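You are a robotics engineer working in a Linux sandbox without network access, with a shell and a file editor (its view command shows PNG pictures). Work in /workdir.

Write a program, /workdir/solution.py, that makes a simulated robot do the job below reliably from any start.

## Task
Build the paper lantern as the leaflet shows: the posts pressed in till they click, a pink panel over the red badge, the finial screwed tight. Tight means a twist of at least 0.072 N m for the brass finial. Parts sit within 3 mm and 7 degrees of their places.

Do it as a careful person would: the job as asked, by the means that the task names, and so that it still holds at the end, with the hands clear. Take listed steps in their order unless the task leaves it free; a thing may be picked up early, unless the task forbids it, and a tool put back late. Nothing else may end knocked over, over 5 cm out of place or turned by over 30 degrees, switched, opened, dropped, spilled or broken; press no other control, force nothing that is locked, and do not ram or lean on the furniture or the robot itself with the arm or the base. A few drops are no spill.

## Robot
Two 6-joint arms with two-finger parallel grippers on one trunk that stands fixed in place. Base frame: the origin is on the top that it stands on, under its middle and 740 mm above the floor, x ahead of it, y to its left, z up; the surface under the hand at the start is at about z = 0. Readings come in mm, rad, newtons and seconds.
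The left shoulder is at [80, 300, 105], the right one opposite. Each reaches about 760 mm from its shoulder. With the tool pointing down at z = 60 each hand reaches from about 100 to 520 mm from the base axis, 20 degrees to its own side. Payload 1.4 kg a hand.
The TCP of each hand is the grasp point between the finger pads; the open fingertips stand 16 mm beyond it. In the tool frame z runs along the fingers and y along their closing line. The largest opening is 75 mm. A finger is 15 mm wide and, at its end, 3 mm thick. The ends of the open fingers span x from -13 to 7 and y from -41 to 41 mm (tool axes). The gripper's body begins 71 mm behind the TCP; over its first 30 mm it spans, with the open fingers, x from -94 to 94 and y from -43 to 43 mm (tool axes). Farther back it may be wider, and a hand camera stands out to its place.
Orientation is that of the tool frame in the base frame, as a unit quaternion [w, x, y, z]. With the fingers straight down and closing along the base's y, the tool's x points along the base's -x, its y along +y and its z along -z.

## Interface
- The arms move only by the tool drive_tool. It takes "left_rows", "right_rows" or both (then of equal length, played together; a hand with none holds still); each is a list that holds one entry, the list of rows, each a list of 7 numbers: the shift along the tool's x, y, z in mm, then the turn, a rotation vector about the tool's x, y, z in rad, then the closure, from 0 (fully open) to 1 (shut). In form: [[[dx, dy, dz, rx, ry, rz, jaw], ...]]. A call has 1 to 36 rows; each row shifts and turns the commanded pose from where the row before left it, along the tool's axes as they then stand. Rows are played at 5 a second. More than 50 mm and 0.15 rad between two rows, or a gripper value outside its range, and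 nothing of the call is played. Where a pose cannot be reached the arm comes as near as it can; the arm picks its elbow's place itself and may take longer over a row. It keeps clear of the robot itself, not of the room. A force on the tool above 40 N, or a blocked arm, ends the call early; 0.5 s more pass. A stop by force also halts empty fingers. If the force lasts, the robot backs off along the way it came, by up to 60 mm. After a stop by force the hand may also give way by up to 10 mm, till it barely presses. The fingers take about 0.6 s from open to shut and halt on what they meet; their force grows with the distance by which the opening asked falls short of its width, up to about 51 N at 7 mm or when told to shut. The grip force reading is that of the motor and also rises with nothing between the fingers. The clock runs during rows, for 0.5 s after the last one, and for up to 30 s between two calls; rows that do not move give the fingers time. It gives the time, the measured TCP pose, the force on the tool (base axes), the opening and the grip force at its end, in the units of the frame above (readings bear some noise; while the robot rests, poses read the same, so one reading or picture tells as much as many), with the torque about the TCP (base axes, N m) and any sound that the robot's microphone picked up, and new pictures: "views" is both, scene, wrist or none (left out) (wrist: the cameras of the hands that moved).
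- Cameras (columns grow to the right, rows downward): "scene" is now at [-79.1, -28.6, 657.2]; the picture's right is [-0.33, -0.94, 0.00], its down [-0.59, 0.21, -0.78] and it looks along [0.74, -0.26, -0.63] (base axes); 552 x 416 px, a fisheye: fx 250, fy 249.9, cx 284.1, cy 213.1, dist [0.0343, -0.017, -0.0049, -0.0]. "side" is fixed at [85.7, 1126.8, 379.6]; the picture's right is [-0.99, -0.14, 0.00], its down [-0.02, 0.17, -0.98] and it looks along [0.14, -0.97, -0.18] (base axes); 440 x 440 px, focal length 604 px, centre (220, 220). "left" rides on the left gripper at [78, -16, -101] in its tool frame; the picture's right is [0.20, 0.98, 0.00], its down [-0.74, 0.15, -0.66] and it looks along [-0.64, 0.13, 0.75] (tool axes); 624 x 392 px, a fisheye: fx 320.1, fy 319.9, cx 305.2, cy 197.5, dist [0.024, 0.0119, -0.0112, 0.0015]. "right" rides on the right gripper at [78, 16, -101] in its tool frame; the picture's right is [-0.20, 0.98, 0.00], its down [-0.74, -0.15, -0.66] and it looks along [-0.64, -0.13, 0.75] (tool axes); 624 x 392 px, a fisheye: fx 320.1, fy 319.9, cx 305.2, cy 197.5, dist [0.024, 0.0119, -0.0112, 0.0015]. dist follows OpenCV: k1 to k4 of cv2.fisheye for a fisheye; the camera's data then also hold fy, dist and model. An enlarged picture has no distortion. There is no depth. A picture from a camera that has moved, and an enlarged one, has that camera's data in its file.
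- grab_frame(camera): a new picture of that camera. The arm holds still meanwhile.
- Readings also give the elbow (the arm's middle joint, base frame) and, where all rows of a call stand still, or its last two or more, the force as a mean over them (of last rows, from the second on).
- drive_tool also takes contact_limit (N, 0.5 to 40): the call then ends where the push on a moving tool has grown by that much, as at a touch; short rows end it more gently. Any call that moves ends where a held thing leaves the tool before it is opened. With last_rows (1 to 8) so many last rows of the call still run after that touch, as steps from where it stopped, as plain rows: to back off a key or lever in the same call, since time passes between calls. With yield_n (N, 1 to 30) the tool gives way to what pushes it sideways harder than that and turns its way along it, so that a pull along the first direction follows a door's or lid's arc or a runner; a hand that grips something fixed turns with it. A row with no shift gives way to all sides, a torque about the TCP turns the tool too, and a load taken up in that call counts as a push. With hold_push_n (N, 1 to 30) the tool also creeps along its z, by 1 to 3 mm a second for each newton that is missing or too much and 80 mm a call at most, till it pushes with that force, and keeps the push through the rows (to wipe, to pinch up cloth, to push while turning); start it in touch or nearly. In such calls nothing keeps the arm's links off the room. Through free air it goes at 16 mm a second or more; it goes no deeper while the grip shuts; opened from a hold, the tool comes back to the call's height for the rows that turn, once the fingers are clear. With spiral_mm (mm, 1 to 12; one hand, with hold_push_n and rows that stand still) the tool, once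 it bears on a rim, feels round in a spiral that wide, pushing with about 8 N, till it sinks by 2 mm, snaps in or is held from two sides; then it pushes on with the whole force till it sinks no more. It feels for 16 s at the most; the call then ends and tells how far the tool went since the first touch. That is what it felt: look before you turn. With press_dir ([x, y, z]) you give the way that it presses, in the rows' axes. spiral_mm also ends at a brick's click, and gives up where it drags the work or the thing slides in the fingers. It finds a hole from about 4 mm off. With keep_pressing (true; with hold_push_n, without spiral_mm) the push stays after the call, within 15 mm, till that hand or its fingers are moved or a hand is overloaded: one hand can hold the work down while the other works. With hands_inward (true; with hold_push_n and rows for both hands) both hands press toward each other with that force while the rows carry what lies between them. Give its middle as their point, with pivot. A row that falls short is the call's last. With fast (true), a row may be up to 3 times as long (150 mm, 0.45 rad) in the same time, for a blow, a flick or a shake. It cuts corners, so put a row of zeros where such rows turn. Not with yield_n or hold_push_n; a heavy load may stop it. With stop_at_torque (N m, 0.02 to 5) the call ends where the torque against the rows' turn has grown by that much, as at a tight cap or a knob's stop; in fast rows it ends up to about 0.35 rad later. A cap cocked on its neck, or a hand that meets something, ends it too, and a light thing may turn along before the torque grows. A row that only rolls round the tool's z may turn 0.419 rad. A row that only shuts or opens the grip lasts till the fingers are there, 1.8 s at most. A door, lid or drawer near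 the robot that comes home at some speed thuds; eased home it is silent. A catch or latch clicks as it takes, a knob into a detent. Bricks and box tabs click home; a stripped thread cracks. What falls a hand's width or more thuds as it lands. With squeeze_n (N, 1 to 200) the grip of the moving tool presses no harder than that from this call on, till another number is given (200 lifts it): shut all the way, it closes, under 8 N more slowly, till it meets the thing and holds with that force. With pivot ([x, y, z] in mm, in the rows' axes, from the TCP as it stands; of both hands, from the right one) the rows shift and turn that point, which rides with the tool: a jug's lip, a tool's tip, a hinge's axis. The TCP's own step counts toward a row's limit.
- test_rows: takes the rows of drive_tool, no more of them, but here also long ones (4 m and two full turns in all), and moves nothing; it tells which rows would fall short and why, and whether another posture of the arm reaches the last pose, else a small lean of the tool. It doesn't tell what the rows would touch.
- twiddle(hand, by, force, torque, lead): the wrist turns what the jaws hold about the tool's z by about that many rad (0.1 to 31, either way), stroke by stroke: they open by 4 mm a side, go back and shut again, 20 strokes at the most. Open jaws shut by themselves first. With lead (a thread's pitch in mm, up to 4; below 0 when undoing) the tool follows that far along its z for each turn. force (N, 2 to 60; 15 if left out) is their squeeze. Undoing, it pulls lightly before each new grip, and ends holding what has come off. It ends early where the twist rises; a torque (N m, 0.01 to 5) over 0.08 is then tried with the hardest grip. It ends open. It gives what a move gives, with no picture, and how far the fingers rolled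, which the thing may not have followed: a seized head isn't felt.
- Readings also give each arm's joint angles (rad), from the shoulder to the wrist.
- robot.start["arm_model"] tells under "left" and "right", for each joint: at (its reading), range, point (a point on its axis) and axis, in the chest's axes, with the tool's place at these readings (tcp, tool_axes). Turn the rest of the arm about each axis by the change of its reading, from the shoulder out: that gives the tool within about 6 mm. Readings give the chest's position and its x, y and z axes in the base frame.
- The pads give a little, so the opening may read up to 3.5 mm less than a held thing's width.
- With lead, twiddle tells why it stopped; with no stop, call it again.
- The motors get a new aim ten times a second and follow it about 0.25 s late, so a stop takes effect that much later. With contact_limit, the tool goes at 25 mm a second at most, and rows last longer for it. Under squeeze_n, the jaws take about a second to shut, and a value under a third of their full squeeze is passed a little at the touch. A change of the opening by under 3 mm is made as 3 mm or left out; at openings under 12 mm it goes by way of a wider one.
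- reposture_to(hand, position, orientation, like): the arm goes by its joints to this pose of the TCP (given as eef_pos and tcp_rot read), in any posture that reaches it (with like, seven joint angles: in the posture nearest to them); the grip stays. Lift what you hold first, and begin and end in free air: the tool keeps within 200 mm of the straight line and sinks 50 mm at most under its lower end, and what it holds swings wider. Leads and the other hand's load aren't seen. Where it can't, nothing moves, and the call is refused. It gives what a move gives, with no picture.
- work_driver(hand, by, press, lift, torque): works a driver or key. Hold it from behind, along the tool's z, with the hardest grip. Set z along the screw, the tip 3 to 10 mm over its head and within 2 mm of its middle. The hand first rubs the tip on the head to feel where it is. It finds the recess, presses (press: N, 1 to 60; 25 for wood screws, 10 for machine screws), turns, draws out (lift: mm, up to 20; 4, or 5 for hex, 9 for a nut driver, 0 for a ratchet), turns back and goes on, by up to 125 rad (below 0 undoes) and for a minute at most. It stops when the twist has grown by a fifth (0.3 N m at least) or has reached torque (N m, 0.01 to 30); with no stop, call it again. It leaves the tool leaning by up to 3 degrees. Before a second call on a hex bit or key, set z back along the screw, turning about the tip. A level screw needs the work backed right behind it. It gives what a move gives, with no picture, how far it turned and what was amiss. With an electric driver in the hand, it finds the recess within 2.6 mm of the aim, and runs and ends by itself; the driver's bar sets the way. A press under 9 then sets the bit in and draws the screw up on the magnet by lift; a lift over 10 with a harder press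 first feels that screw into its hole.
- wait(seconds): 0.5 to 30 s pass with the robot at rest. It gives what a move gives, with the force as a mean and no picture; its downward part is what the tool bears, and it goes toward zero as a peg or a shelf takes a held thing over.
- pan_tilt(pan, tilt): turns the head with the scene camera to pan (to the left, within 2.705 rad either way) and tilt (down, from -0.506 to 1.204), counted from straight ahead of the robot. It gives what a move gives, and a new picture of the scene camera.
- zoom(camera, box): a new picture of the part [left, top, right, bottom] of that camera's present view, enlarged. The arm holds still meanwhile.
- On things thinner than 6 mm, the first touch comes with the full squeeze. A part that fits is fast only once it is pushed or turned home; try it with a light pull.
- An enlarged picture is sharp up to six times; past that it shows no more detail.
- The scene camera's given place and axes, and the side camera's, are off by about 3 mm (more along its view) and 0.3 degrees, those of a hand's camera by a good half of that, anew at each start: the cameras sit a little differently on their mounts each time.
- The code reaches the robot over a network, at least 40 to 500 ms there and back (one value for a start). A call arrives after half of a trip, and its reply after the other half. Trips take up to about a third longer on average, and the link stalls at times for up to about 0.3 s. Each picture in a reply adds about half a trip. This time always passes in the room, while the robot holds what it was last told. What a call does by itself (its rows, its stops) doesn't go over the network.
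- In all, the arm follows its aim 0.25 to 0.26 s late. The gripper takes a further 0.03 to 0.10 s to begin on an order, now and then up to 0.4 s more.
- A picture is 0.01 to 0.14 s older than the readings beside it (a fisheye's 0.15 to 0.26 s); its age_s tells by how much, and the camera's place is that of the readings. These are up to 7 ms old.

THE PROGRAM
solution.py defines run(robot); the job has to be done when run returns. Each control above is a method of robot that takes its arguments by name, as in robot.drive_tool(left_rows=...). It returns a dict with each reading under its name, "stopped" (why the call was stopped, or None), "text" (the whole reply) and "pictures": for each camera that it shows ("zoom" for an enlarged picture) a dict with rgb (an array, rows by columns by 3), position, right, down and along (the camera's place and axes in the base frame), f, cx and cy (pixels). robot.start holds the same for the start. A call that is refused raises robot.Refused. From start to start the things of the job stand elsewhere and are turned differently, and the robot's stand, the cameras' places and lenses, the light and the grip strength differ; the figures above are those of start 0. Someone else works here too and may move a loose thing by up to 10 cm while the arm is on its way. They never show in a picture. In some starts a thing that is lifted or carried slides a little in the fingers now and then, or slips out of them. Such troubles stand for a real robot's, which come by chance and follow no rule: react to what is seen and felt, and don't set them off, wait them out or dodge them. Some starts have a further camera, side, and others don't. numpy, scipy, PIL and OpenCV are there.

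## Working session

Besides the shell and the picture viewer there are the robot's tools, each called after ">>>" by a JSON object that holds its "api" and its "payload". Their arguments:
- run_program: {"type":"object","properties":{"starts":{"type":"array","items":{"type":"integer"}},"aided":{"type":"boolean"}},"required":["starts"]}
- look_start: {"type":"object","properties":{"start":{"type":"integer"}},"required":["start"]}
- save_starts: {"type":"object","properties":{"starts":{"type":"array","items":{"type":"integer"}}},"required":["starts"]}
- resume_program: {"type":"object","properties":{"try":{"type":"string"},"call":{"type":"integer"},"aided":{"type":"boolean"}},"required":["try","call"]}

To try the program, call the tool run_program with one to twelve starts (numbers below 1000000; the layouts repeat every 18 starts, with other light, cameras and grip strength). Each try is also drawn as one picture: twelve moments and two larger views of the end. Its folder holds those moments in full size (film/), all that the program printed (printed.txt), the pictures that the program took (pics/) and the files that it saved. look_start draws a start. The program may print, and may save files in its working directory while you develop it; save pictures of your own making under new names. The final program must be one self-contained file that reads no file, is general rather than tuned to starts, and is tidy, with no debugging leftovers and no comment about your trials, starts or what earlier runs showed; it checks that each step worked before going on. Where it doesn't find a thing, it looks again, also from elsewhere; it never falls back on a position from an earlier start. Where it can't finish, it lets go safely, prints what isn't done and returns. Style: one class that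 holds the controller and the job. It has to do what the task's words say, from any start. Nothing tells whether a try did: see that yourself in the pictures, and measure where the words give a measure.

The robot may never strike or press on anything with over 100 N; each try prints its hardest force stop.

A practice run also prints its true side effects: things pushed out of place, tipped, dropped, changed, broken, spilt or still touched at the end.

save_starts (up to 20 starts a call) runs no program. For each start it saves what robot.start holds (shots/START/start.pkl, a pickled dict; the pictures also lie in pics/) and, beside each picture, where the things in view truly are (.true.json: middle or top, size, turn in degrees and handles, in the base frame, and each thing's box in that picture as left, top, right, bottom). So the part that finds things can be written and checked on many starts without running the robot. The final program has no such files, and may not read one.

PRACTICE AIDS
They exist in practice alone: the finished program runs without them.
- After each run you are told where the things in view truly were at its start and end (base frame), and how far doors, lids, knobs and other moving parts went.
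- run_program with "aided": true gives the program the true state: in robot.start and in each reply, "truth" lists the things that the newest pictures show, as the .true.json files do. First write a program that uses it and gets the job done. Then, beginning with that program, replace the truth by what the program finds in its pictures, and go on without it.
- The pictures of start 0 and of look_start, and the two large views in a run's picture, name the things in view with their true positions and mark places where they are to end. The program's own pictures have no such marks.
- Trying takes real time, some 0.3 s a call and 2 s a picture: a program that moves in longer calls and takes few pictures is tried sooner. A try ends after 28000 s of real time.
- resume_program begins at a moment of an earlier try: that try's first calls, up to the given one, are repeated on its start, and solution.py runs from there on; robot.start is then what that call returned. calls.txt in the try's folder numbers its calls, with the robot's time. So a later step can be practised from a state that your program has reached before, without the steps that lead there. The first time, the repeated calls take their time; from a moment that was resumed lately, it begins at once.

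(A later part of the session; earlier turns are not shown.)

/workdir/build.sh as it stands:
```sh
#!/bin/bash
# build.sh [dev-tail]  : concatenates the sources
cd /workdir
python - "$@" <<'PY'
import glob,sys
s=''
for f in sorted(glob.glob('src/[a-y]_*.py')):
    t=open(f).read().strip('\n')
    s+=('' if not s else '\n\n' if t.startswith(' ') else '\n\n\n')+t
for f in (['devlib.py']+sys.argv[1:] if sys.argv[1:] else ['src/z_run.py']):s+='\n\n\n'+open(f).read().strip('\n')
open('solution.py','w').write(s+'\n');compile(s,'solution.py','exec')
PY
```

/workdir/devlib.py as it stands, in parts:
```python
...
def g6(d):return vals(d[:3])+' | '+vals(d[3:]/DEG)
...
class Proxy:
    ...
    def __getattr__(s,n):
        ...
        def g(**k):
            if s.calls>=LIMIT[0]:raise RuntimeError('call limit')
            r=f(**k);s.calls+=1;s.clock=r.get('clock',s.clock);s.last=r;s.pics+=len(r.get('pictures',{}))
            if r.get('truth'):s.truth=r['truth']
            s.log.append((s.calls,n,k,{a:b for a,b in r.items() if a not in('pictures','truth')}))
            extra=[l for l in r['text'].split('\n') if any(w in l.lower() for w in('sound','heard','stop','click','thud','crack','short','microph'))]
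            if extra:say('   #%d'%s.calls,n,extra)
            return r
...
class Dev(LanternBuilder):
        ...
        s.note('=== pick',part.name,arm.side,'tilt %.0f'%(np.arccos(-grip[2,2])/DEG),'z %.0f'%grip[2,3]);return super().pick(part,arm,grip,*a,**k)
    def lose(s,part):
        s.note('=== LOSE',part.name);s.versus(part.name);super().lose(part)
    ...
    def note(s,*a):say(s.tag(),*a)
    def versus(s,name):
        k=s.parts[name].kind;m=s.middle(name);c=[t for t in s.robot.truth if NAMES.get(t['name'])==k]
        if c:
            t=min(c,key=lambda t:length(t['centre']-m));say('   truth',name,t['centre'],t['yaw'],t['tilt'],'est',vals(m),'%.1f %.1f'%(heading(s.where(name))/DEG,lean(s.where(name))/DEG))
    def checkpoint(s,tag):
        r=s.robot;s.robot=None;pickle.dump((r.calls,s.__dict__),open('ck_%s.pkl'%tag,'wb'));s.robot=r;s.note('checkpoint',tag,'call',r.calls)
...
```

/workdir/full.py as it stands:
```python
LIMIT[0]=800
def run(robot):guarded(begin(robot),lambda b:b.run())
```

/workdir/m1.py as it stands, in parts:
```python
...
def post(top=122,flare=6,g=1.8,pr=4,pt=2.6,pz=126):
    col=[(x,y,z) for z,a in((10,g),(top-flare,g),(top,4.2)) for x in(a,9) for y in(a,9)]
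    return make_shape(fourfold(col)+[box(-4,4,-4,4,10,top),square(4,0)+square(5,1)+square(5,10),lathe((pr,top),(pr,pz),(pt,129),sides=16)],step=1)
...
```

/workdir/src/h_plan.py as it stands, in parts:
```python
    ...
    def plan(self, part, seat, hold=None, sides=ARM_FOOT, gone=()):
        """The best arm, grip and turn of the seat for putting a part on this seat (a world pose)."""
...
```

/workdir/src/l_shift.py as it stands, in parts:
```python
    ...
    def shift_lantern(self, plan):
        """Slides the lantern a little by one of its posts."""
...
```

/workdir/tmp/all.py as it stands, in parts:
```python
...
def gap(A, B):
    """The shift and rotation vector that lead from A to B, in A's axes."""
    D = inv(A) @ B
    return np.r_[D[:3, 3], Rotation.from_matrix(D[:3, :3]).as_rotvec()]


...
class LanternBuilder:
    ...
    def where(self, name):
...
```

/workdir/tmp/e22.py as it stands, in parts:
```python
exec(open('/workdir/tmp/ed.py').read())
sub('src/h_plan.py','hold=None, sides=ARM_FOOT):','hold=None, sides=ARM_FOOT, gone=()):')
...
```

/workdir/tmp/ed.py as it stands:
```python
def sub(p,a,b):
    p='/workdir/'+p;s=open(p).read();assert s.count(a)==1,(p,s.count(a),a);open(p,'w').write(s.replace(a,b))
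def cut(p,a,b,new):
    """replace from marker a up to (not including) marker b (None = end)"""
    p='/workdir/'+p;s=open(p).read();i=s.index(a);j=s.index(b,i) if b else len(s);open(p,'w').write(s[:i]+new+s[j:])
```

>>> {"api": "run_program", "payload": {"starts": [0], "aided": true}}

```text
start 0: the program ran to its end; ended at 11 s after 7 calls; force stops 0; side effects: none; picture: runs/032_start0/film.png
truly, at the start (base frame, mm): lantern base middle [268.0, -136.0, 13.0], turned -97.0 degrees; lantern panel middle [210.0, 110.0, 63.0], turned -82.0 degrees; lantern panel middle [349.0, 130.0, 63.0], turned -82.0 degrees; lantern panel middle [280.0, 120.0, 63.0], turned -82.0 degrees; lantern panel middle [418.0, 141.0, 63.0], turned -82.0 degrees; battery tea light middle [474.0, -384.0, 32.0], turned -89.0 degrees; top frame middle [232.0, -405.0, 39.0], turned -56.0 degrees; lantern roof middle [407.0, -483.0, 34.0], turned -170.0 degrees; lantern post middle [225.0, -1.0, 77.0], turned -82.0 degrees; lantern post middle [294.0, 9.0, 77.0], turned -82.0 degrees; lantern post middle [363.0, 19.0, 77.0], turned -82.0 degrees; lantern post middle [433.0, 30.0, 77.0], turned -82.0 degrees; brass finial middle [403.0, -665.0, 12.0], turned -108.0 degrees; tea towel middle [326.0, 367.0, 21.0], its own corners [[207.0, 438.0, 7.0], [207.0, 282.0, 19.0], [443.0, 296.0, 7.0], [443.0, 437.0, 7.0]], 32% lying open; linen tray middle [325.0, 365.0, 20.0], turned -90.0 degrees; teapot lid middle [646.0, 297.0, 129.0], turned -70.0 degrees
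truly, at the end (base frame, mm): lantern base middle [268.0, -136.0, 13.0], turned -97.0 degrees; lantern panel middle [210.0, 110.0, 63.0], turned -82.0 degrees; lantern panel middle [349.0, 130.0, 63.0], turned -82.0 degrees; lantern panel middle [280.0, 120.0, 63.0], turned -82.0 degrees; lantern panel middle [418.0, 141.0, 63.0], turned -82.0 degrees; battery tea light middle [474.0, -384.0, 32.0], turned -89.0 degrees; top frame middle [232.0, -405.0, 39.0], turned -56.0 degrees; lantern roof middle [407.0, -483.0, 34.0], turned -170.0 degrees; lantern post middle [225.0, -1.0, 77.0], turned -82.0 degrees; lantern post middle [294.0, 9.0, 77.0], turned -82.0 degrees; lantern post middle [363.0, 19.0, 77.0], turned -82.0 degrees; lantern post middle [433.0, 30.0, 77.0], turned -82.0 degrees; brass finial middle [403.0, -665.0, 12.0], turned -108.0 degrees; tea towel middle [326.0, 367.0, 21.0], its own corners [[207.0, 438.0, 7.0], [207.0, 282.0, 19.0], [443.0, 296.0, 7.0], [443.0, 437.0, 7.0]], 32% lying open; linen tray middle [325.0, 365.0, 20.0], turned -90.0 degrees; roof board middle [355.0, -450.0, 4.0], turned -90.0 degrees
lift [382.5, 293.5, 208.3] [0.146, 0.001, 0.989, -0.008] 2.1 aim [381.6  294.67 211.08]
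repost [382.6, 293.7, 208.2] [0.146, 0.0, 0.989, -0.008] 3.3 aim [381.6  294.67 211.08]
clock: 3.3
left_eef_pos: [382.6, 293.7, 208.2]
left_tcp_rot: [0.146, 0.0, 0.989, -0.008]
left_contact_force: [-0.3, 0.5, -0.2]
left_wrist_torque: [-0.01, 0.0, -0.01]
left_width: 75.0
left_grasp_force: 0.0
left_joint angles: [0.012, 0.143, 0.0, 1.326, 1.379, 1.56, 0.012]
left_elbow: [117.9, 299.0, 366.0]
right_eef_pos: [189.5, -629.7, 117.5]
right_tcp_rot: [-0.001, 0.003, 1.0, -0.006]
right_contact_force: [0.2, -0.2, -0.2]
right_wrist_torque: [0.0, 0.02, 0.01]
right_width: 75.0
right_grasp_force: 0.0
right_joint angles: [-1.084, 0.38, 0.0, 1.401, 1.349, 1.578, -1.077]
right_elbow: [115.1, -404.1, 349.9]
chest position: [-0.1, 0.0, 105.1]
chest axes: [[1.0, 0.0, 0.0], [0.0, 1.0, 0.0], [0.0, 0.0, 1.0]]
head pan, tilt: [-0.339, 0.675]
still [382.6, 293.7, 208.2] [0.146, 0.0, 0.989, -0.008] 4.5 aim [382.5 293.5 208.3]
z-30 [383.8, 293.4, 173.6] [0.136, 0.001, 0.991, -0.008] 5.9 aim [382.5 293.5 178.3]
z0 [381.6, 293.3, 207.2] [0.149, 0.001, 0.989, -0.008] 7.3 aim [382.5 293.5 208.3]
z-30 [381.0, 294.8, 172.4] [0.135, -0.001, 0.991, -0.007] 8.7 aim [382.5 293.5 178.3]
z0 [381.7, 294.9, 207.8] [0.153, 0.0, 0.988, -0.007] 10.2 aim [382.5 293.5 208.3]
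```

```bash
cd /workdir && cat > tmp/e23.py <<'E'
exec(open('/workdir/tmp/ed.py').read())
sub('devlib.py',"'short','microph'))]","'short','microph')) and 'stops so far' not in l]")
sub('devlib.py',"    def lose(s,part):",'''    def shift_lantern(s,plan):
        s.checkpoint('shift%d'%s.robot.calls);s.note('=== SHIFT',plan.arm.side,plan.post.name,g6(gap(s.where('base'),plan.goal)));s.versus('base')
        super().shift_lantern(plan);s.note('=== SHIFTED',g6(gap(s.where('base'),plan.goal)));s.versus('base')
    def lose(s,part):''')
E
python tmp/e23.py; sed -i 's/800/900/' full.py; ./build.sh full.py
sleep 240; grep -E "SHIFT|FAIL|Error|line" tmp/t34.txt; wc -l tmp/t34.txt; cat tmp/base4.txt
```

```text
9 0 l28/48 l8/0 l8/0 l8/1 l8/3 SHIFT[[36.  -0.   0.4] r48 z45 c5 cpu7] l20/36 l20/37 l28/12 l24/7 l20/10 l32/22
9 3 l28/51 l8/0 l8/0 l8/1 SHIFT[[-25.5  25.5  -0.4] l48 z45 c2 cpu7] l8/4 l20/35 l24/40 l28/11 l24/7 l20/9 l32/22
9 6 l36/51 l8/1 l8/1 l8/1 SHIFT[[-36.    0.   -0.4] l48 z45 c2 cpu6] l12/9 l20/44 l28/52 l32/18 l28/15 l24/13 l36/31
54 tmp/t34.txt
1 base [ 261. -145.] r8/13 r8/4 r12/11 r20/22 r32/37 l44/37 l44/33 r44/36 SHIFT[[ 0. 36. -0.] r44 z45 c18 cpu5] r52/51 r12/16 r28/13 up:r/16 rod:r24/27
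5 base [253. 246.] r40/57 l8/18 l8/0 l8/1 SHIFT[[25.5 25.5  0.4] r48 z45 c10 cpu4] l8/5 l28/32 l20/31 l24/18 l28/15 l20/10 l36/26 up:r/153 rod:l24/29
6 base [ 177. -142.] r8/12 r12/21 r16/12 r20/19 SHIFT[[0.  0.  0.4] l44 z45 c2 cpu8] l24/24 l40/30 l36/27 r32/32 r48/50 r32/22 r48/44 up:r/26 rod:r32/37
9 base [247. 198.] r32/46 l8/1 l8/1 l8/1 SHIFT[[-36.    0.   -0.4] r48 z45 c12 cpu6] l12/8 l20/44 l24/49 l32/24 l32/20 l24/16 l44/37 up:r/16 rod:l28/33
10 base [262. -51.] r8/14 r16/17 l16/16 l12/9 l16/13 l32/29 l28/19 r40/34 SHIFT[[-36.    0.   -0.4] r48 z45 c5 cpu4] l32/41 r8/39 r28/14 up:r/16 rod:r24/26
11 base [ 258. -205.] r8/13 r12/7 r12/17 r20/22 l28/31 r32/19 SHIFT[[-25.5 -25.5  -0.4] l48 z45 c4 cpu5] r44/34 l48/42 l48/48 r16/19 r32/16 up:r/16 rod:r28/31
13 base [ 263. -201.] r8/18 r8/6 r16/12 r20/27 r32/35 l52/52 l44/54 r28/18 SHIFT[[-0.   0.  -0.4] r28 z60 c25 cpu5] r56/67 r24/15 r44/33 up:r/10 rod:r28/32
```

>>> {"api": "run_program", "payload": {"starts": [111,114,117,121,123,126,127,130,131,134,135,136], "aided": true}}

```text
start 111: the program ran to its end; ended at 1320 s after 580 calls; force stops 0; side effects: none; picture: runs/033_start111/film.png
truly, at the start (base frame, mm): lantern base middle [307.0, 212.0, 13.0], turned -92.0 degrees; lantern panel middle [229.0, 543.0, 63.0], turned -102.0 degrees; lantern panel middle [366.0, 514.0, 63.0], turned -102.0 degrees; lantern panel middle [297.0, 529.0, 63.0], turned -102.0 degrees; lantern panel middle [434.0, 500.0, 63.0], turned -102.0 degrees; battery tea light middle [321.0, -237.0, 24.0], turned -76.0 degrees; top frame middle [159.0, -18.0, 36.0], turned -71.0 degrees; lantern roof middle [430.0, -5.0, 34.0], turned -90.0 degrees; lantern post middle [204.0, 434.0, 77.0],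 turned -102.0 degrees; lantern post middle [272.0, 420.0, 77.0], turned -102.0 degrees; lantern post middle [341.0, 405.0, 77.0], turned -102.0 degrees; lantern post middle [409.0, 391.0, 77.0], turned -102.0 degrees; brass finial middle [423.0, -215.0, 12.0], turned 34.0 degrees; tea towel middle [326.0, 767.0, 21.0], its own corners [[207.0, 838.0, 7.0], [207.0, 682.0, 19.0], [443.0, 696.0, 7.0], [443.0, 837.0, 7.0]], 32% lying open; post board middle [321.0, 483.0, 13.0], turned -102.0 degrees; linen tray middle [325.0, 765.0, 20.0], turned -90.0 degrees
truly, at the end (base frame, mm): lantern base middle [307.0, 211.0, 13.0], turned -92.0 degrees; lantern panel middle [265.0, 212.0, 81.0], turned 88.0 degrees; lantern panel middle [305.0, 168.0, 81.0], turned 178.0 degrees; lantern panel middle [350.0, 209.0, 81.0], turned 88.0 degrees; lantern panel middle [310.0, 255.0, 81.0], turned 178.0 degrees; battery tea light middle [306.0, 210.0, 38.0], turned -18.0 degrees; top frame middle [307.0, 211.0, 169.0], turned 87.0 degrees; lantern roof middle [308.0, 210.0, 167.0], turned -93.0 degrees; lantern post middle [349.0, 167.0, 81.0], turned 178.0 degrees; lantern post middle [352.0, 253.0, 81.0], turned -92.0 degrees; lantern post middle [263.0, 170.0, 81.0], turned -92.0 degrees; lantern post middle [266.0, 256.0, 81.0], turned -92.0 degrees; brass finial middle [307.0, 211.0, 207.0], turned 151.0 degrees; lid middle [630.0, -290.0, 88.0], turned -86.0 degrees; biscuit tin middle [630.0, -290.0, 43.0], turned -86.0 degrees; roof board middle [355.0, -50.0, 4.0], turned -90.0 degrees
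the finial is not where it was
The lantern is built.
calls 580 pics 146 clock 1319.6 real 2283

start 114: the program ran to its end; ended at 1065 s after 546 calls; force stops 0; side effects: none; picture: runs/033_start114/film.png
truly, at the start (base frame, mm): lantern base middle [272.0, -164.0, 13.0], turned -75.0 degrees; lantern panel middle [213.0, 137.0, 63.0], turned -91.0 degrees; lantern panel middle [353.0, 135.0, 63.0], turned -91.0 degrees; lantern panel middle [283.0, 136.0, 63.0], turned -91.0 degrees; lantern panel middle [423.0, 134.0, 63.0], turned -91.0 degrees; battery tea light middle [194.0, -542.0, 29.0], turned -82.0 degrees; top frame middle [272.0, -405.0, 39.0], turned -90.0 degrees; lantern roof middle [492.0, -490.0, 34.0], turned 126.0 degrees; lantern post middle [210.0, 25.0, 77.0], turned -91.0 degrees; lantern post middle [280.0, 24.0, 77.0], turned -91.0 degrees; lantern post middle [350.0, 23.0, 77.0], turned -91.0 degrees; lantern post middle [420.0, 22.0, 77.0], turned -91.0 degrees; brass finial middle [287.0, -567.0, 20.0], turned 85.0 degrees; tea towel middle [326.0, 367.0, 21.0], its own corners [[207.0, 438.0, 7.0], [207.0, 282.0, 19.0], [443.0, 296.0, 7.0], [443.0, 437.0, 7.0]], 32% lying open; linen tray middle [325.0, 365.0, 20.0], turned -90.0 degrees; roof board middle [355.0, -450.0, 4.0], turned -90.0 degrees
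truly, at the end (base frame, mm): lantern base middle [270.0, -165.0, 13.0], turned -78.0 degrees; lantern panel middle [312.0, -156.0, 81.0], turned -78.0 degrees; lantern panel middle [262.0, -123.0, 81.0], turned -168.0 degrees; lantern panel middle [228.0, -174.0, 81.0], turned -78.0 degrees; lantern panel middle [279.0, -207.0, 81.0], turned -168.0 degrees; battery tea light middle [271.0, -164.0, 38.0], turned 36.0 degrees; top frame middle [271.0, -165.0, 169.0], turned -79.0 degrees; lantern roof middle [270.0, -166.0, 167.0], turned 101.0 degrees; lantern post middle [304.0, -114.0, 81.0], turned -168.0 degrees; lantern post middle [220.0, -132.0, 81.0], turned -168.0 degrees; lantern post middle [237.0, -216.0, 81.0], turned -168.0 degrees; lantern post middle [321.0, -199.0, 81.0], turned -78.0 degrees; brass finial middle [271.0, -165.0, 207.0], turned 134.0 degrees; tea towel middle [326.0, 367.0, 21.0], its own corners [[207.0, 438.0, 7.0], [207.0, 282.0, 19.0], [443.0, 296.0, 7.0], [443.0, 437.0, 7.0]], 32% lying open; linen tray middle [325.0, 365.0, 20.0], turned -90.0 degrees; teapot lid middle [646.0, 297.0, 129.0], turned -70.0 degrees
The lantern is built.
calls 546 pics 140 clock 1065.2 real 1992

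start 117: the program ran to its end; ended at 1042 s after 548 calls; force stops 0; side effects: none; picture: runs/033_start117/film.png
truly, at the start (base frame, mm): lantern base middle [289.0, 228.0, 13.0], turned -109.0 degrees; lantern panel middle [226.0, 521.0, 63.0], turned -88.0 degrees; lantern panel middle [366.0, 525.0, 63.0], turned -88.0 degrees; lantern panel middle [296.0, 523.0, 63.0], turned -88.0 degrees; lantern panel middle [436.0, 527.0, 63.0], turned -88.0 degrees; battery tea light middle [393.0, -152.0, 32.0], turned -55.0 degrees; top frame middle [272.0, -5.0, 39.0], turned -90.0 degrees; lantern roof middle [430.0, -5.0, 34.0], turned -90.0 degrees; lantern post middle [228.0, 409.0, 77.0], turned -88.0 degrees; lantern post middle [298.0, 411.0, 77.0], turned -88.0 degrees; lantern post middle [368.0, 413.0, 77.0], turned -88.0 degrees; lantern post middle [438.0, 415.0, 77.0], turned -88.0 degrees; brass finial middle [347.0, -228.0, 12.0], turned 21.0 degrees; tea towel middle [326.0, 767.0, 21.0], its own corners [[207.0, 838.0, 7.0], [207.0, 682.0, 19.0], [443.0, 696.0, 7.0], [443.0, 837.0, 7.0]], 32% lying open; linen tray middle [325.0, 765.0, 20.0], turned -90.0 degrees; lid middle [630.0, -290.0, 88.0], turned -86.0 degrees
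truly, at the end (base frame, mm): lantern base middle [306.0, 246.0, 13.0], turned -126.0 degrees; lantern panel middle [271.0, 272.0, 81.0], turned -126.0 degrees; lantern panel middle [331.0, 281.0, 81.0], turned 144.0 degrees; lantern panel middle [341.0, 221.0, 81.0], turned -126.0 degrees; lantern panel middle [280.0, 212.0, 81.0], turned 144.0 degrees; battery tea light middle [306.0, 245.0, 38.0], turned -15.0 degrees; top frame middle [306.0, 246.0, 169.0], turned -127.0 degrees; lantern roof middle [306.0, 245.0, 167.0], turned -128.0 degrees; lantern post middle [315.0, 186.0, 81.0], turned -126.0 degrees; lantern post middle [366.0, 255.0, 81.0], turned -125.0 degrees; lantern post middle [297.0, 306.0, 81.0], turned -125.0 degrees; lantern post middle [246.0, 237.0, 81.0], turned -126.0 degrees; brass finial middle [306.0, 246.0, 207.0], turned -126.0 degrees; roof board middle [355.0, -50.0, 4.0], turned -90.0 degrees; lid middle [630.0, -290.0, 88.0], turned -86.0 degrees; biscuit tin middle [630.0, -290.0, 43.0], turned -86.0 degrees
The lantern is built.
calls 548 pics 137 clock 1041.6 real 2023

start 121: the program ran to its end; ended at 1129 s after 620 calls; force stops 0; side effects: none; picture: runs/033_start121/film.png
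truly, at the start (base frame, mm): lantern base middle [315.0, -158.0, 13.0], turned -98.0 degrees; lantern panel middle [212.0, 115.0, 63.0], turned -80.0 degrees; lantern panel middle [350.0, 138.0, 63.0], turned -80.0 degrees; lantern panel middle [281.0, 127.0, 63.0], turned -80.0 degrees; lantern panel middle [419.0, 150.0, 63.0], turned -80.0 degrees; battery tea light middle [367.0, -588.0, 27.0], turned 118.0 degrees; top frame middle [232.0, -421.0, 39.0], turned 178.0 degrees; lantern roof middle [430.0, -405.0, 34.0], turned -90.0 degrees; lantern post middle [229.0, 4.0, 77.0], turned -80.0 degrees; lantern post middle [298.0, 16.0, 77.0], turned -80.0 degrees; lantern post middle [367.0, 28.0, 77.0], turned -80.0 degrees; lantern post middle [436.0, 39.0, 77.0], turned -80.0 degrees; brass finial middle [123.0, -528.0, 12.0], turned -34.0 degrees; tea towel middle [326.0, 367.0, 21.0], its own corners [[207.0, 438.0, 7.0], [207.0, 282.0, 19.0], [443.0, 296.0, 7.0], [443.0, 437.0, 7.0]], 32% lying open; linen tray middle [325.0, 365.0, 20.0], turned -90.0 degrees; roof board middle [355.0, -450.0, 4.0], turned -90.0 degrees
truly, at the end (base frame, mm): lantern base middle [314.0, -159.0, 13.0], turned -104.0 degrees; lantern panel middle [357.0, -170.0, 81.0], turned -104.0 degrees; lantern panel middle [325.0, -117.0, 81.0], turned 166.0 degrees; lantern panel middle [273.0, -149.0, 81.0], turned -104.0 degrees; lantern panel middle [304.0, -201.0, 81.0], turned 166.0 degrees; battery tea light middle [314.0, -159.0, 38.0], turned -169.0 degrees; top frame middle [315.0, -159.0, 169.0], turned -105.0 degrees; lantern roof middle [315.0, -160.0, 167.0], turned -105.0 degrees; lantern post middle [367.0, -128.0, 81.0], turned 166.0 degrees; lantern post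 middle [284.0, -106.0, 81.0], turned -14.0 degrees; lantern post middle [262.0, -190.0, 81.0], turned -104.0 degrees; lantern post middle [346.0, -211.0, 81.0], turned -104.0 degrees; brass finial middle [315.0, -159.0, 207.0], turned 117.0 degrees
the finial has slipped from the fingers
the finial has slipped from the fingers
The lantern is built.
calls 620 pics 173 clock 1129.0 real 2140

start 123: the program ran to its end; ended at 1004 s after 547 calls; force stops 0; side effects: none; picture: runs/033_start123/film.png
truly, at the start (base frame, mm): lantern base middle [303.0, -81.0, 13.0], turned -65.0 degrees; lantern panel middle [233.0, 200.0, 63.0], turned -92.0 degrees; lantern panel middle [373.0, 196.0, 63.0], turned -92.0 degrees; lantern panel middle [303.0, 198.0, 63.0], turned -92.0 degrees; lantern panel middle [443.0, 194.0, 63.0], turned -92.0 degrees; battery tea light middle [188.0, -472.0, 28.0], turned -19.0 degrees; top frame middle [192.0, -339.0, 38.0], turned 127.0 degrees; lantern roof middle [360.0, -375.0, 34.0], turned -66.0 degrees; lantern post middle [228.0, 88.0, 77.0], turned -92.0 degrees; lantern post middle [298.0, 86.0, 77.0], turned -92.0 degrees; lantern post middle [368.0, 84.0, 77.0], turned -92.0 degrees; lantern post middle [438.0, 82.0, 77.0], turned -92.0 degrees; brass finial middle [450.0, -498.0, 20.0], turned 148.0 degrees; roof board middle [355.0, -400.0, 4.0], turned -90.0 degrees; tea towel middle [326.0, 417.0, 21.0], its own corners [[207.0, 488.0, 7.0], [207.0, 332.0, 19.0], [443.0, 346.0, 7.0], [443.0, 487.0, 7.0]], 32% lying open; linen tray middle [325.0, 415.0, 20.0], turned -90.0 degrees
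truly, at the end (base frame, mm): lantern base middle [301.0, -82.0, 13.0], turned -70.0 degrees; lantern panel middle [262.0, -97.0, 81.0], turned -69.0 degrees; lantern panel middle [286.0, -42.0, 81.0], turned -160.0 degrees; lantern panel middle [342.0, -67.0, 81.0], turned -69.0 degrees; lantern panel middle [317.0, -123.0, 81.0], turned -159.0 degrees; battery tea light middle [301.0, -83.0, 38.0], turned 93.0 degrees; top frame middle [302.0, -82.0, 169.0], turned 109.0 degrees; lantern roof middle [302.0, -83.0, 167.0], turned -71.0 degrees; lantern post middle [327.0, -27.0, 81.0], turned -160.0 degrees; lantern post middle [357.0, -107.0, 81.0], turned -160.0 degrees; lantern post middle [277.0, -137.0, 81.0], turned -160.0 degrees; lantern post middle [247.0, -57.0, 81.0], turned -160.0 degrees; brass finial middle [302.0, -82.0, 207.0], turned -101.0 degrees; roof board middle [356.0, -400.0, 4.0], turned -90.0 degrees; tea towel middle [326.0, 417.0, 21.0], its own corners [[207.0, 488.0, 7.0], [207.0, 332.0, 19.0], [443.0, 346.0, 7.0], [443.0, 487.0, 7.0]], 32% lying open; linen tray middle [325.0, 415.0, 20.0], turned -90.0 degrees
The lantern is built.
calls 547 pics 139 clock 1004.3 real 1852

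start 126: the program ran to its end; ended at 1149 s after 634 calls; force stops 0; side effects: none; picture: runs/033_start126/film.png
truly, at the start (base frame, mm): lantern base middle [268.0, -136.0, 13.0], turned -97.0 degrees; lantern panel middle [210.0, 110.0, 63.0], turned -82.0 degrees; lantern panel middle [349.0, 130.0, 63.0], turned -82.0 degrees; lantern panel middle [280.0, 120.0, 63.0], turned -82.0 degrees; lantern panel middle [418.0, 141.0, 63.0], turned -82.0 degrees; battery tea light middle [474.0, -384.0, 32.0], turned -89.0 degrees; top frame middle [232.0, -405.0, 39.0], turned -56.0 degrees; lantern roof middle [407.0, -483.0, 34.0], turned -170.0 degrees; lantern post middle [225.0, -1.0, 77.0], turned -82.0 degrees; lantern post middle [294.0, 9.0, 77.0], turned -82.0 degrees; lantern post middle [363.0, 19.0, 77.0], turned -82.0 degrees; lantern post middle [433.0, 30.0, 77.0], turned -82.0 degrees; brass finial middle [403.0, -665.0, 12.0], turned -108.0 degrees; tea towel middle [326.0, 367.0, 21.0], its own corners [[207.0, 438.0, 7.0], [207.0, 282.0, 19.0], [443.0, 296.0, 7.0], [443.0, 437.0, 7.0]], 32% lying open; linen tray middle [325.0, 365.0, 20.0], turned -90.0 degrees; teapot lid middle [646.0, 297.0, 129.0], turned -70.0 degrees
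truly, at the end (base frame, mm): lantern base middle [266.0, -138.0, 13.0], turned -101.0 degrees; lantern panel middle [308.0, -146.0, 81.0], turned -101.0 degrees; lantern panel middle [274.0, -95.0, 81.0], turned 169.0 degrees; lantern panel middle [224.0, -130.0, 81.0], turned -101.0 degrees; lantern panel middle [258.0, -180.0, 81.0], turned 169.0 degrees; battery tea light middle [265.0, -138.0, 38.0], turned -39.0 degrees; top frame middle [266.0, -138.0, 169.0], turned 78.0 degrees; lantern roof middle [267.0, -138.0, 167.0], turned 168.0 degrees; lantern post middle [316.0, -104.0, 81.0], turned 169.0 degrees; lantern post middle [216.0, -172.0, 81.0], turned -101.0 degrees; lantern post middle [232.0, -88.0, 81.0], turned -11.0 degrees; lantern post middle [300.0, -188.0, 81.0], turned -101.0 degrees; brass finial middle [266.0, -138.0, 207.0], turned -147.0 degrees
the light is not where it was
The lantern is built.
calls 634 pics 161 clock 1148.8 real 2135

start 127: the program ran to its end; ended at 1040 s after 564 calls; force stops 0; side effects: none; picture: runs/033_start127/film.png
truly, at the start (base frame, mm): lantern base middle [309.0, -114.0, 13.0], turned -90.0 degrees; lantern panel middle [220.0, 161.0, 63.0], turned -89.0 degrees; lantern panel middle [360.0, 164.0, 63.0], turned -89.0 degrees; lantern panel middle [290.0, 162.0, 63.0], turned -89.0 degrees; lantern panel middle [430.0, 166.0, 63.0], turned -89.0 degrees; battery tea light middle [274.0, -531.0, 29.0], turned 160.0 degrees; top frame middle [230.0, -364.0, 39.0], turned 148.0 degrees; lantern roof middle [405.0, -341.0, 34.0], turned 95.0 degrees; lantern post middle [220.0, 49.0, 77.0], turned -89.0 degrees; lantern post middle [290.0, 50.0, 77.0], turned -89.0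 degrees; lantern post middle [360.0, 52.0, 77.0], turned -89.0 degrees; lantern post middle [430.0, 54.0, 77.0], turned -89.0 degrees; brass finial middle [76.0, -508.0, 12.0], turned -29.0 degrees; roof board middle [355.0, -400.0, 4.0], turned -90.0 degrees; tea towel middle [326.0, 417.0, 21.0], its own corners [[207.0, 488.0, 7.0], [207.0, 332.0, 19.0], [443.0, 346.0, 7.0], [443.0, 487.0, 7.0]], 32% lying open; linen tray middle [325.0, 415.0, 20.0], turned -90.0 degrees
truly, at the end (base frame, mm): lantern base middle [308.0, -114.0, 13.0], turned -96.0 degrees; lantern panel middle [352.0, -118.0, 81.0], turned -96.0 degrees; lantern panel middle [312.0, -71.0, 81.0], turned 174.0 degrees; lantern panel middle [265.0, -110.0, 81.0], turned -96.0 degrees; lantern panel middle [304.0, -157.0, 81.0], turned 175.0 degrees; battery tea light middle [307.0, -114.0, 38.0], turned -101.0 degrees; top frame middle [308.0, -114.0, 169.0], turned -97.0 degrees; lantern roof middle [308.0, -114.0, 167.0], turned 84.0 degrees; lantern post middle [355.0, -75.0, 81.0], turned 174.0 degrees; lantern post middle [270.0, -67.0, 81.0], turned -96.0 degrees; lantern post middle [261.0, -152.0, 81.0], turned 174.0 degrees; lantern post middle [347.0, -161.0, 81.0], turned -96.0 degrees; brass finial middle [308.0, -114.0, 207.0], turned 175.0 degrees; roof board middle [355.0, -400.0, 4.0], turned -90.0 degrees
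The lantern is built.
calls 564 pics 143 clock 1040.2 real 2050

start 130: the program ran to its end; ended at 1097 s after 585 calls; force stops 0; side effects: none; picture: runs/033_start130/film.png
truly, at the start (base frame, mm): lantern base middle [277.0, -168.0, 13.0], turned -82.0 degrees; lantern panel middle [234.0, 116.0, 63.0], turned -96.0 degrees; lantern panel middle [373.0, 102.0, 63.0], turned -96.0 degrees; lantern panel middle [304.0, 109.0, 63.0], turned -96.0 degrees; lantern panel middle [443.0, 95.0, 63.0], turned -96.0 degrees; battery tea light middle [349.0, -667.0, 24.0], turned -109.0 degrees; top frame middle [199.0, -443.0, 39.0], turned -47.0 degrees; lantern roof middle [430.0, -405.0, 34.0], turned -90.0 degrees; lantern post middle [221.0, 5.0, 77.0], turned -96.0 degrees; lantern post middle [291.0, -2.0, 77.0], turned -96.0 degrees; lantern post middle [360.0, -9.0, 77.0], turned -96.0 degrees; lantern post middle [430.0, -16.0, 77.0], turned -96.0 degrees; brass finial middle [293.0, -565.0, 20.0], turned -74.0 degrees; tea towel middle [326.0, 367.0, 21.0], its own corners [[207.0, 438.0, 7.0], [207.0, 282.0, 19.0], [443.0, 296.0, 7.0], [443.0, 437.0, 7.0]], 32% lying open; linen tray middle [325.0, 365.0, 20.0], turned -90.0 degrees; roof board middle [355.0, -450.0, 4.0], turned -90.0 degrees
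truly, at the end (base frame, mm): lantern base middle [273.0, -168.0, 13.0], turned -91.0 degrees; lantern panel middle [231.0, -168.0, 81.0], turned -90.0 degrees; lantern panel middle [275.0, -125.0, 81.0], turned 179.0 degrees; lantern panel middle [317.0, -169.0, 81.0], turned -90.0 degrees; lantern panel middle [274.0, -212.0, 81.0], turned 180.0 degrees; battery tea light middle [273.0, -169.0, 38.0], turned -35.0 degrees; top frame middle [274.0, -168.0, 169.0], turned 88.0 degrees; lantern roof middle [275.0, -169.0, 167.0], turned -92.0 degrees; lantern post middle [317.0, -126.0, 81.0], turned 179.0 degrees; lantern post middle [231.0, -125.0, 81.0], turned 180.0 degrees; lantern post middle [230.0, -211.0, 81.0], turned 179.0 degrees; lantern post middle [316.0, -212.0, 81.0], turned -91.0 degrees; brass finial middle [274.0, -168.0, 207.0], turned 150.0 degrees; tea towel middle [326.0, 367.0, 21.0], its own corners [[207.0, 438.0, 7.0], [207.0, 282.0, 19.0], [443.0, 296.0, 7.0], [443.0, 437.0, 7.0]], 32% lying open; linen tray middle [325.0, 365.0, 20.0], turned -90.0 degrees
The lantern is built.
calls 585 pics 142 clock 1096.6 real 1942

start 131: the program ran to its end; ended at 1246 s after 552 calls; force stops 0; side effects: none; picture: runs/033_start131/film.png
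truly, at the start (base frame, mm): lantern base middle [317.0, 249.0, 13.0], turned -88.0 degrees; lantern panel middle [240.0, 504.0, 63.0], turned -89.0 degrees; lantern panel middle [380.0, 507.0, 63.0], turned -89.0 degrees; lantern panel middle [310.0, 506.0, 63.0], turned -89.0 degrees; lantern panel middle [450.0, 508.0, 63.0], turned -89.0 degrees; battery tea light middle [461.0, -183.0, 28.0], turned -59.0 degrees; top frame middle [170.0, -24.0, 36.0], turned -93.0 degrees; lantern roof middle [346.0, 1.0, 34.0], turned 157.0 degrees; lantern post middle [241.0, 392.0, 77.0], turned -89.0 degrees; lantern post middle [311.0, 393.0, 77.0], turned -89.0 degrees; lantern post middle [381.0, 395.0, 77.0], turned -89.0 degrees; lantern post middle [451.0, 396.0, 77.0], turned -89.0 degrees; brass finial middle [492.0, -121.0, 20.0], turned -132.0 degrees; tea towel middle [326.0, 767.0, 21.0], its own corners [[207.0, 838.0, 7.0], [207.0, 682.0, 19.0], [443.0, 696.0, 7.0], [443.0, 837.0, 7.0]], 32% lying open; linen tray middle [325.0, 765.0, 20.0], turned -90.0 degrees; lid middle [630.0, -290.0, 88.0], turned -86.0 degrees
truly, at the end (base frame, mm): lantern base middle [315.0, 248.0, 13.0], turned -88.0 degrees; lantern panel middle [273.0, 246.0, 81.0], turned 92.0 degrees; lantern panel middle [317.0, 204.0, 81.0], turned -178.0 degrees; lantern panel middle [359.0, 249.0, 81.0], turned 92.0 degrees; lantern panel middle [315.0, 291.0, 81.0], turned -178.0 degrees; battery tea light middle [316.0, 248.0, 38.0], turned 0.0 degrees; top frame middle [316.0, 248.0, 169.0], turned 90.0 degrees; lantern roof middle [317.0, 248.0, 167.0], turned -180.0 degrees; lantern post middle [358.0, 292.0, 81.0], turned -88.0 degrees; lantern post middle [360.0, 206.0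, 81.0], turned -89.0 degrees; lantern post middle [274.0, 204.0, 81.0], turned -88.0 degrees; lantern post middle [272.0, 290.0, 81.0], turned -88.0 degrees; brass finial middle [316.0, 248.0, 207.0], turned 173.0 degrees; lid middle [630.0, -290.0, 88.0], turned -86.0 degrees; biscuit tin middle [630.0, -290.0, 43.0], turned -86.0 degrees; roof board middle [355.0, -50.0, 4.0], turned -90.0 degrees
The lantern is built.
calls 552 pics 143 clock 1245.3 real 2110

start 134: the program ran to its end; ended at 1056 s after 552 calls; force stops 0; side effects: none; picture: runs/033_start134/film.png
truly, at the start (base frame, mm): lantern base middle [313.0, 245.0, 13.0], turned -62.0 degrees; lantern panel middle [237.0, 507.0, 63.0], turned -84.0 degrees; lantern panel middle [376.0, 521.0, 63.0], turned -84.0 degrees; lantern panel middle [307.0, 514.0, 63.0], turned -84.0 degrees; lantern panel middle [446.0, 527.0, 63.0], turned -85.0 degrees; battery tea light middle [345.0, -254.0, 24.0], turned -9.0 degrees; top frame middle [159.0, -10.0, 36.0], turned -68.0 degrees; lantern roof middle [460.0, -99.0, 34.0], turned 90.0 degrees; lantern post middle [246.0, 395.0, 77.0], turned -84.0 degrees; lantern post middle [316.0, 402.0, 77.0], turned -85.0 degrees; lantern post middle [385.0, 409.0, 77.0], turned -84.0 degrees; lantern post middle [455.0, 416.0, 77.0], turned -84.0 degrees; brass finial middle [362.0, -160.0, 20.0], turned -3.0 degrees; tea towel middle [326.0, 767.0, 21.0], its own corners [[207.0, 838.0, 7.0], [207.0, 682.0, 19.0], [443.0, 696.0, 7.0], [443.0, 837.0, 7.0]], 32% lying open; linen tray middle [325.0, 765.0, 20.0], turned -90.0 degrees; lid middle [630.0, -290.0, 88.0], turned -86.0 degrees
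truly, at the end (base frame, mm): lantern base middle [313.0, 245.0, 13.0], turned -64.0 degrees; lantern panel middle [352.0, 263.0, 81.0], turned 116.0 degrees; lantern panel middle [333.0, 206.0, 81.0], turned -154.0 degrees; lantern panel middle [275.0, 226.0, 81.0], turned 116.0 degrees; lantern panel middle [295.0, 283.0, 81.0], turned -154.0 degrees; battery tea light middle [312.0, 245.0, 38.0], turned 33.0 degrees; top frame middle [313.0, 245.0, 169.0], turned 115.0 degrees; lantern roof middle [314.0, 245.0, 167.0], turned 114.0 degrees; lantern post middle [371.0, 225.0, 81.0], turned -64.0 degrees; lantern post middle [293.0, 188.0, 81.0], turned -154.0 degrees; lantern post middle [256.0, 265.0, 81.0], turned -64.0 degrees; lantern post middle [333.0, 303.0, 81.0], turned -64.0 degrees; brass finial middle [313.0, 245.0, 207.0], turned -157.0 degrees; roof board middle [355.0, -50.0, 4.0], turned -90.0 degrees; lid middle [630.0, -290.0, 88.0], turned -86.0 degrees; biscuit tin middle [630.0, -290.0, 43.0], turned -86.0 degrees
The lantern is built.
calls 552 pics 137 clock 1055.5 real 1963

start 135: the simulator could not run this start; take another

start 136: the program ran to its end; ended at 1093 s after 585 calls; force stops 0; side effects: none; picture: runs/033_start136/film.png
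truly, at the start (base frame, mm): lantern base middle [316.0, -50.0, 13.0], turned -96.0 degrees; lantern panel middle [236.0, 231.0, 63.0], turned -92.0 degrees; lantern panel middle [376.0, 226.0, 63.0], turned -92.0 degrees; lantern panel middle [307.0, 229.0, 63.0], turned -92.0 degrees; lantern panel middle [446.0, 224.0, 63.0], turned -92.0 degrees; battery tea light middle [357.0, -490.0, 27.0], turned -178.0 degrees; top frame middle [206.0, -320.0, 39.0], turned 87.0 degrees; lantern roof middle [430.0, -305.0, 34.0], turned -90.0 degrees; lantern post middle [230.0, 120.0, 77.0], turned -92.0 degrees; lantern post middle [300.0, 117.0, 77.0], turned -92.0 degrees; lantern post middle [370.0, 114.0, 77.0], turned -92.0 degrees; lantern post middle [440.0, 112.0, 77.0], turned -92.0 degrees; brass finial middle [218.0, -511.0, 12.0], turned -150.0 degrees; roof board middle [355.0, -350.0, 4.0], turned -90.0 degrees; post board middle [337.0, 188.0, 13.0], turned -92.0 degrees; tea towel middle [326.0, 467.0, 21.0], its own corners [[207.0, 538.0, 7.0], [207.0, 382.0, 19.0], [443.0, 396.0, 7.0], [443.0, 537.0, 7.0]], 32% lying open
truly, at the end (base frame, mm): lantern base middle [315.0, -50.0, 13.0], turned -96.0 degrees; lantern panel middle [359.0, -56.0, 81.0], turned -96.0 degrees; lantern panel middle [310.0, -93.0, 81.0], turned -7.0 degrees; lantern panel middle [273.0, -46.0, 81.0], turned -96.0 degrees; lantern panel middle [321.0, -7.0, 81.0], turned -7.0 degrees; top frame middle [316.0, -50.0, 169.0], turned 83.0 degrees; lantern roof middle [317.0, -50.0, 167.0], turned -7.0 degrees; lantern post middle [354.0, -98.0, 81.0], turned 174.0 degrees; lantern post middle [268.0, -88.0, 81.0], turned 173.0 degrees; lantern post middle [363.0, -13.0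, 81.0], turned -96.0 degrees; lantern post middle [278.0, -3.0, 81.0], turned 173.0 degrees; brass finial middle [316.0, -50.0, 207.0], turned 150.0 degrees; roof board middle [355.0, -350.0, 4.0], turned -90.0 degrees; post board middle [338.0, 188.0, 13.0], turned -92.0 degrees; teapot lid middle [646.0, 397.0, 129.0], turned -70.0 degrees; mug middle [670.0, 220.0, 48.0], turned -120.0 degrees
The lantern is built.
calls 585 pics 155 clock 1092.8 real 2113
```

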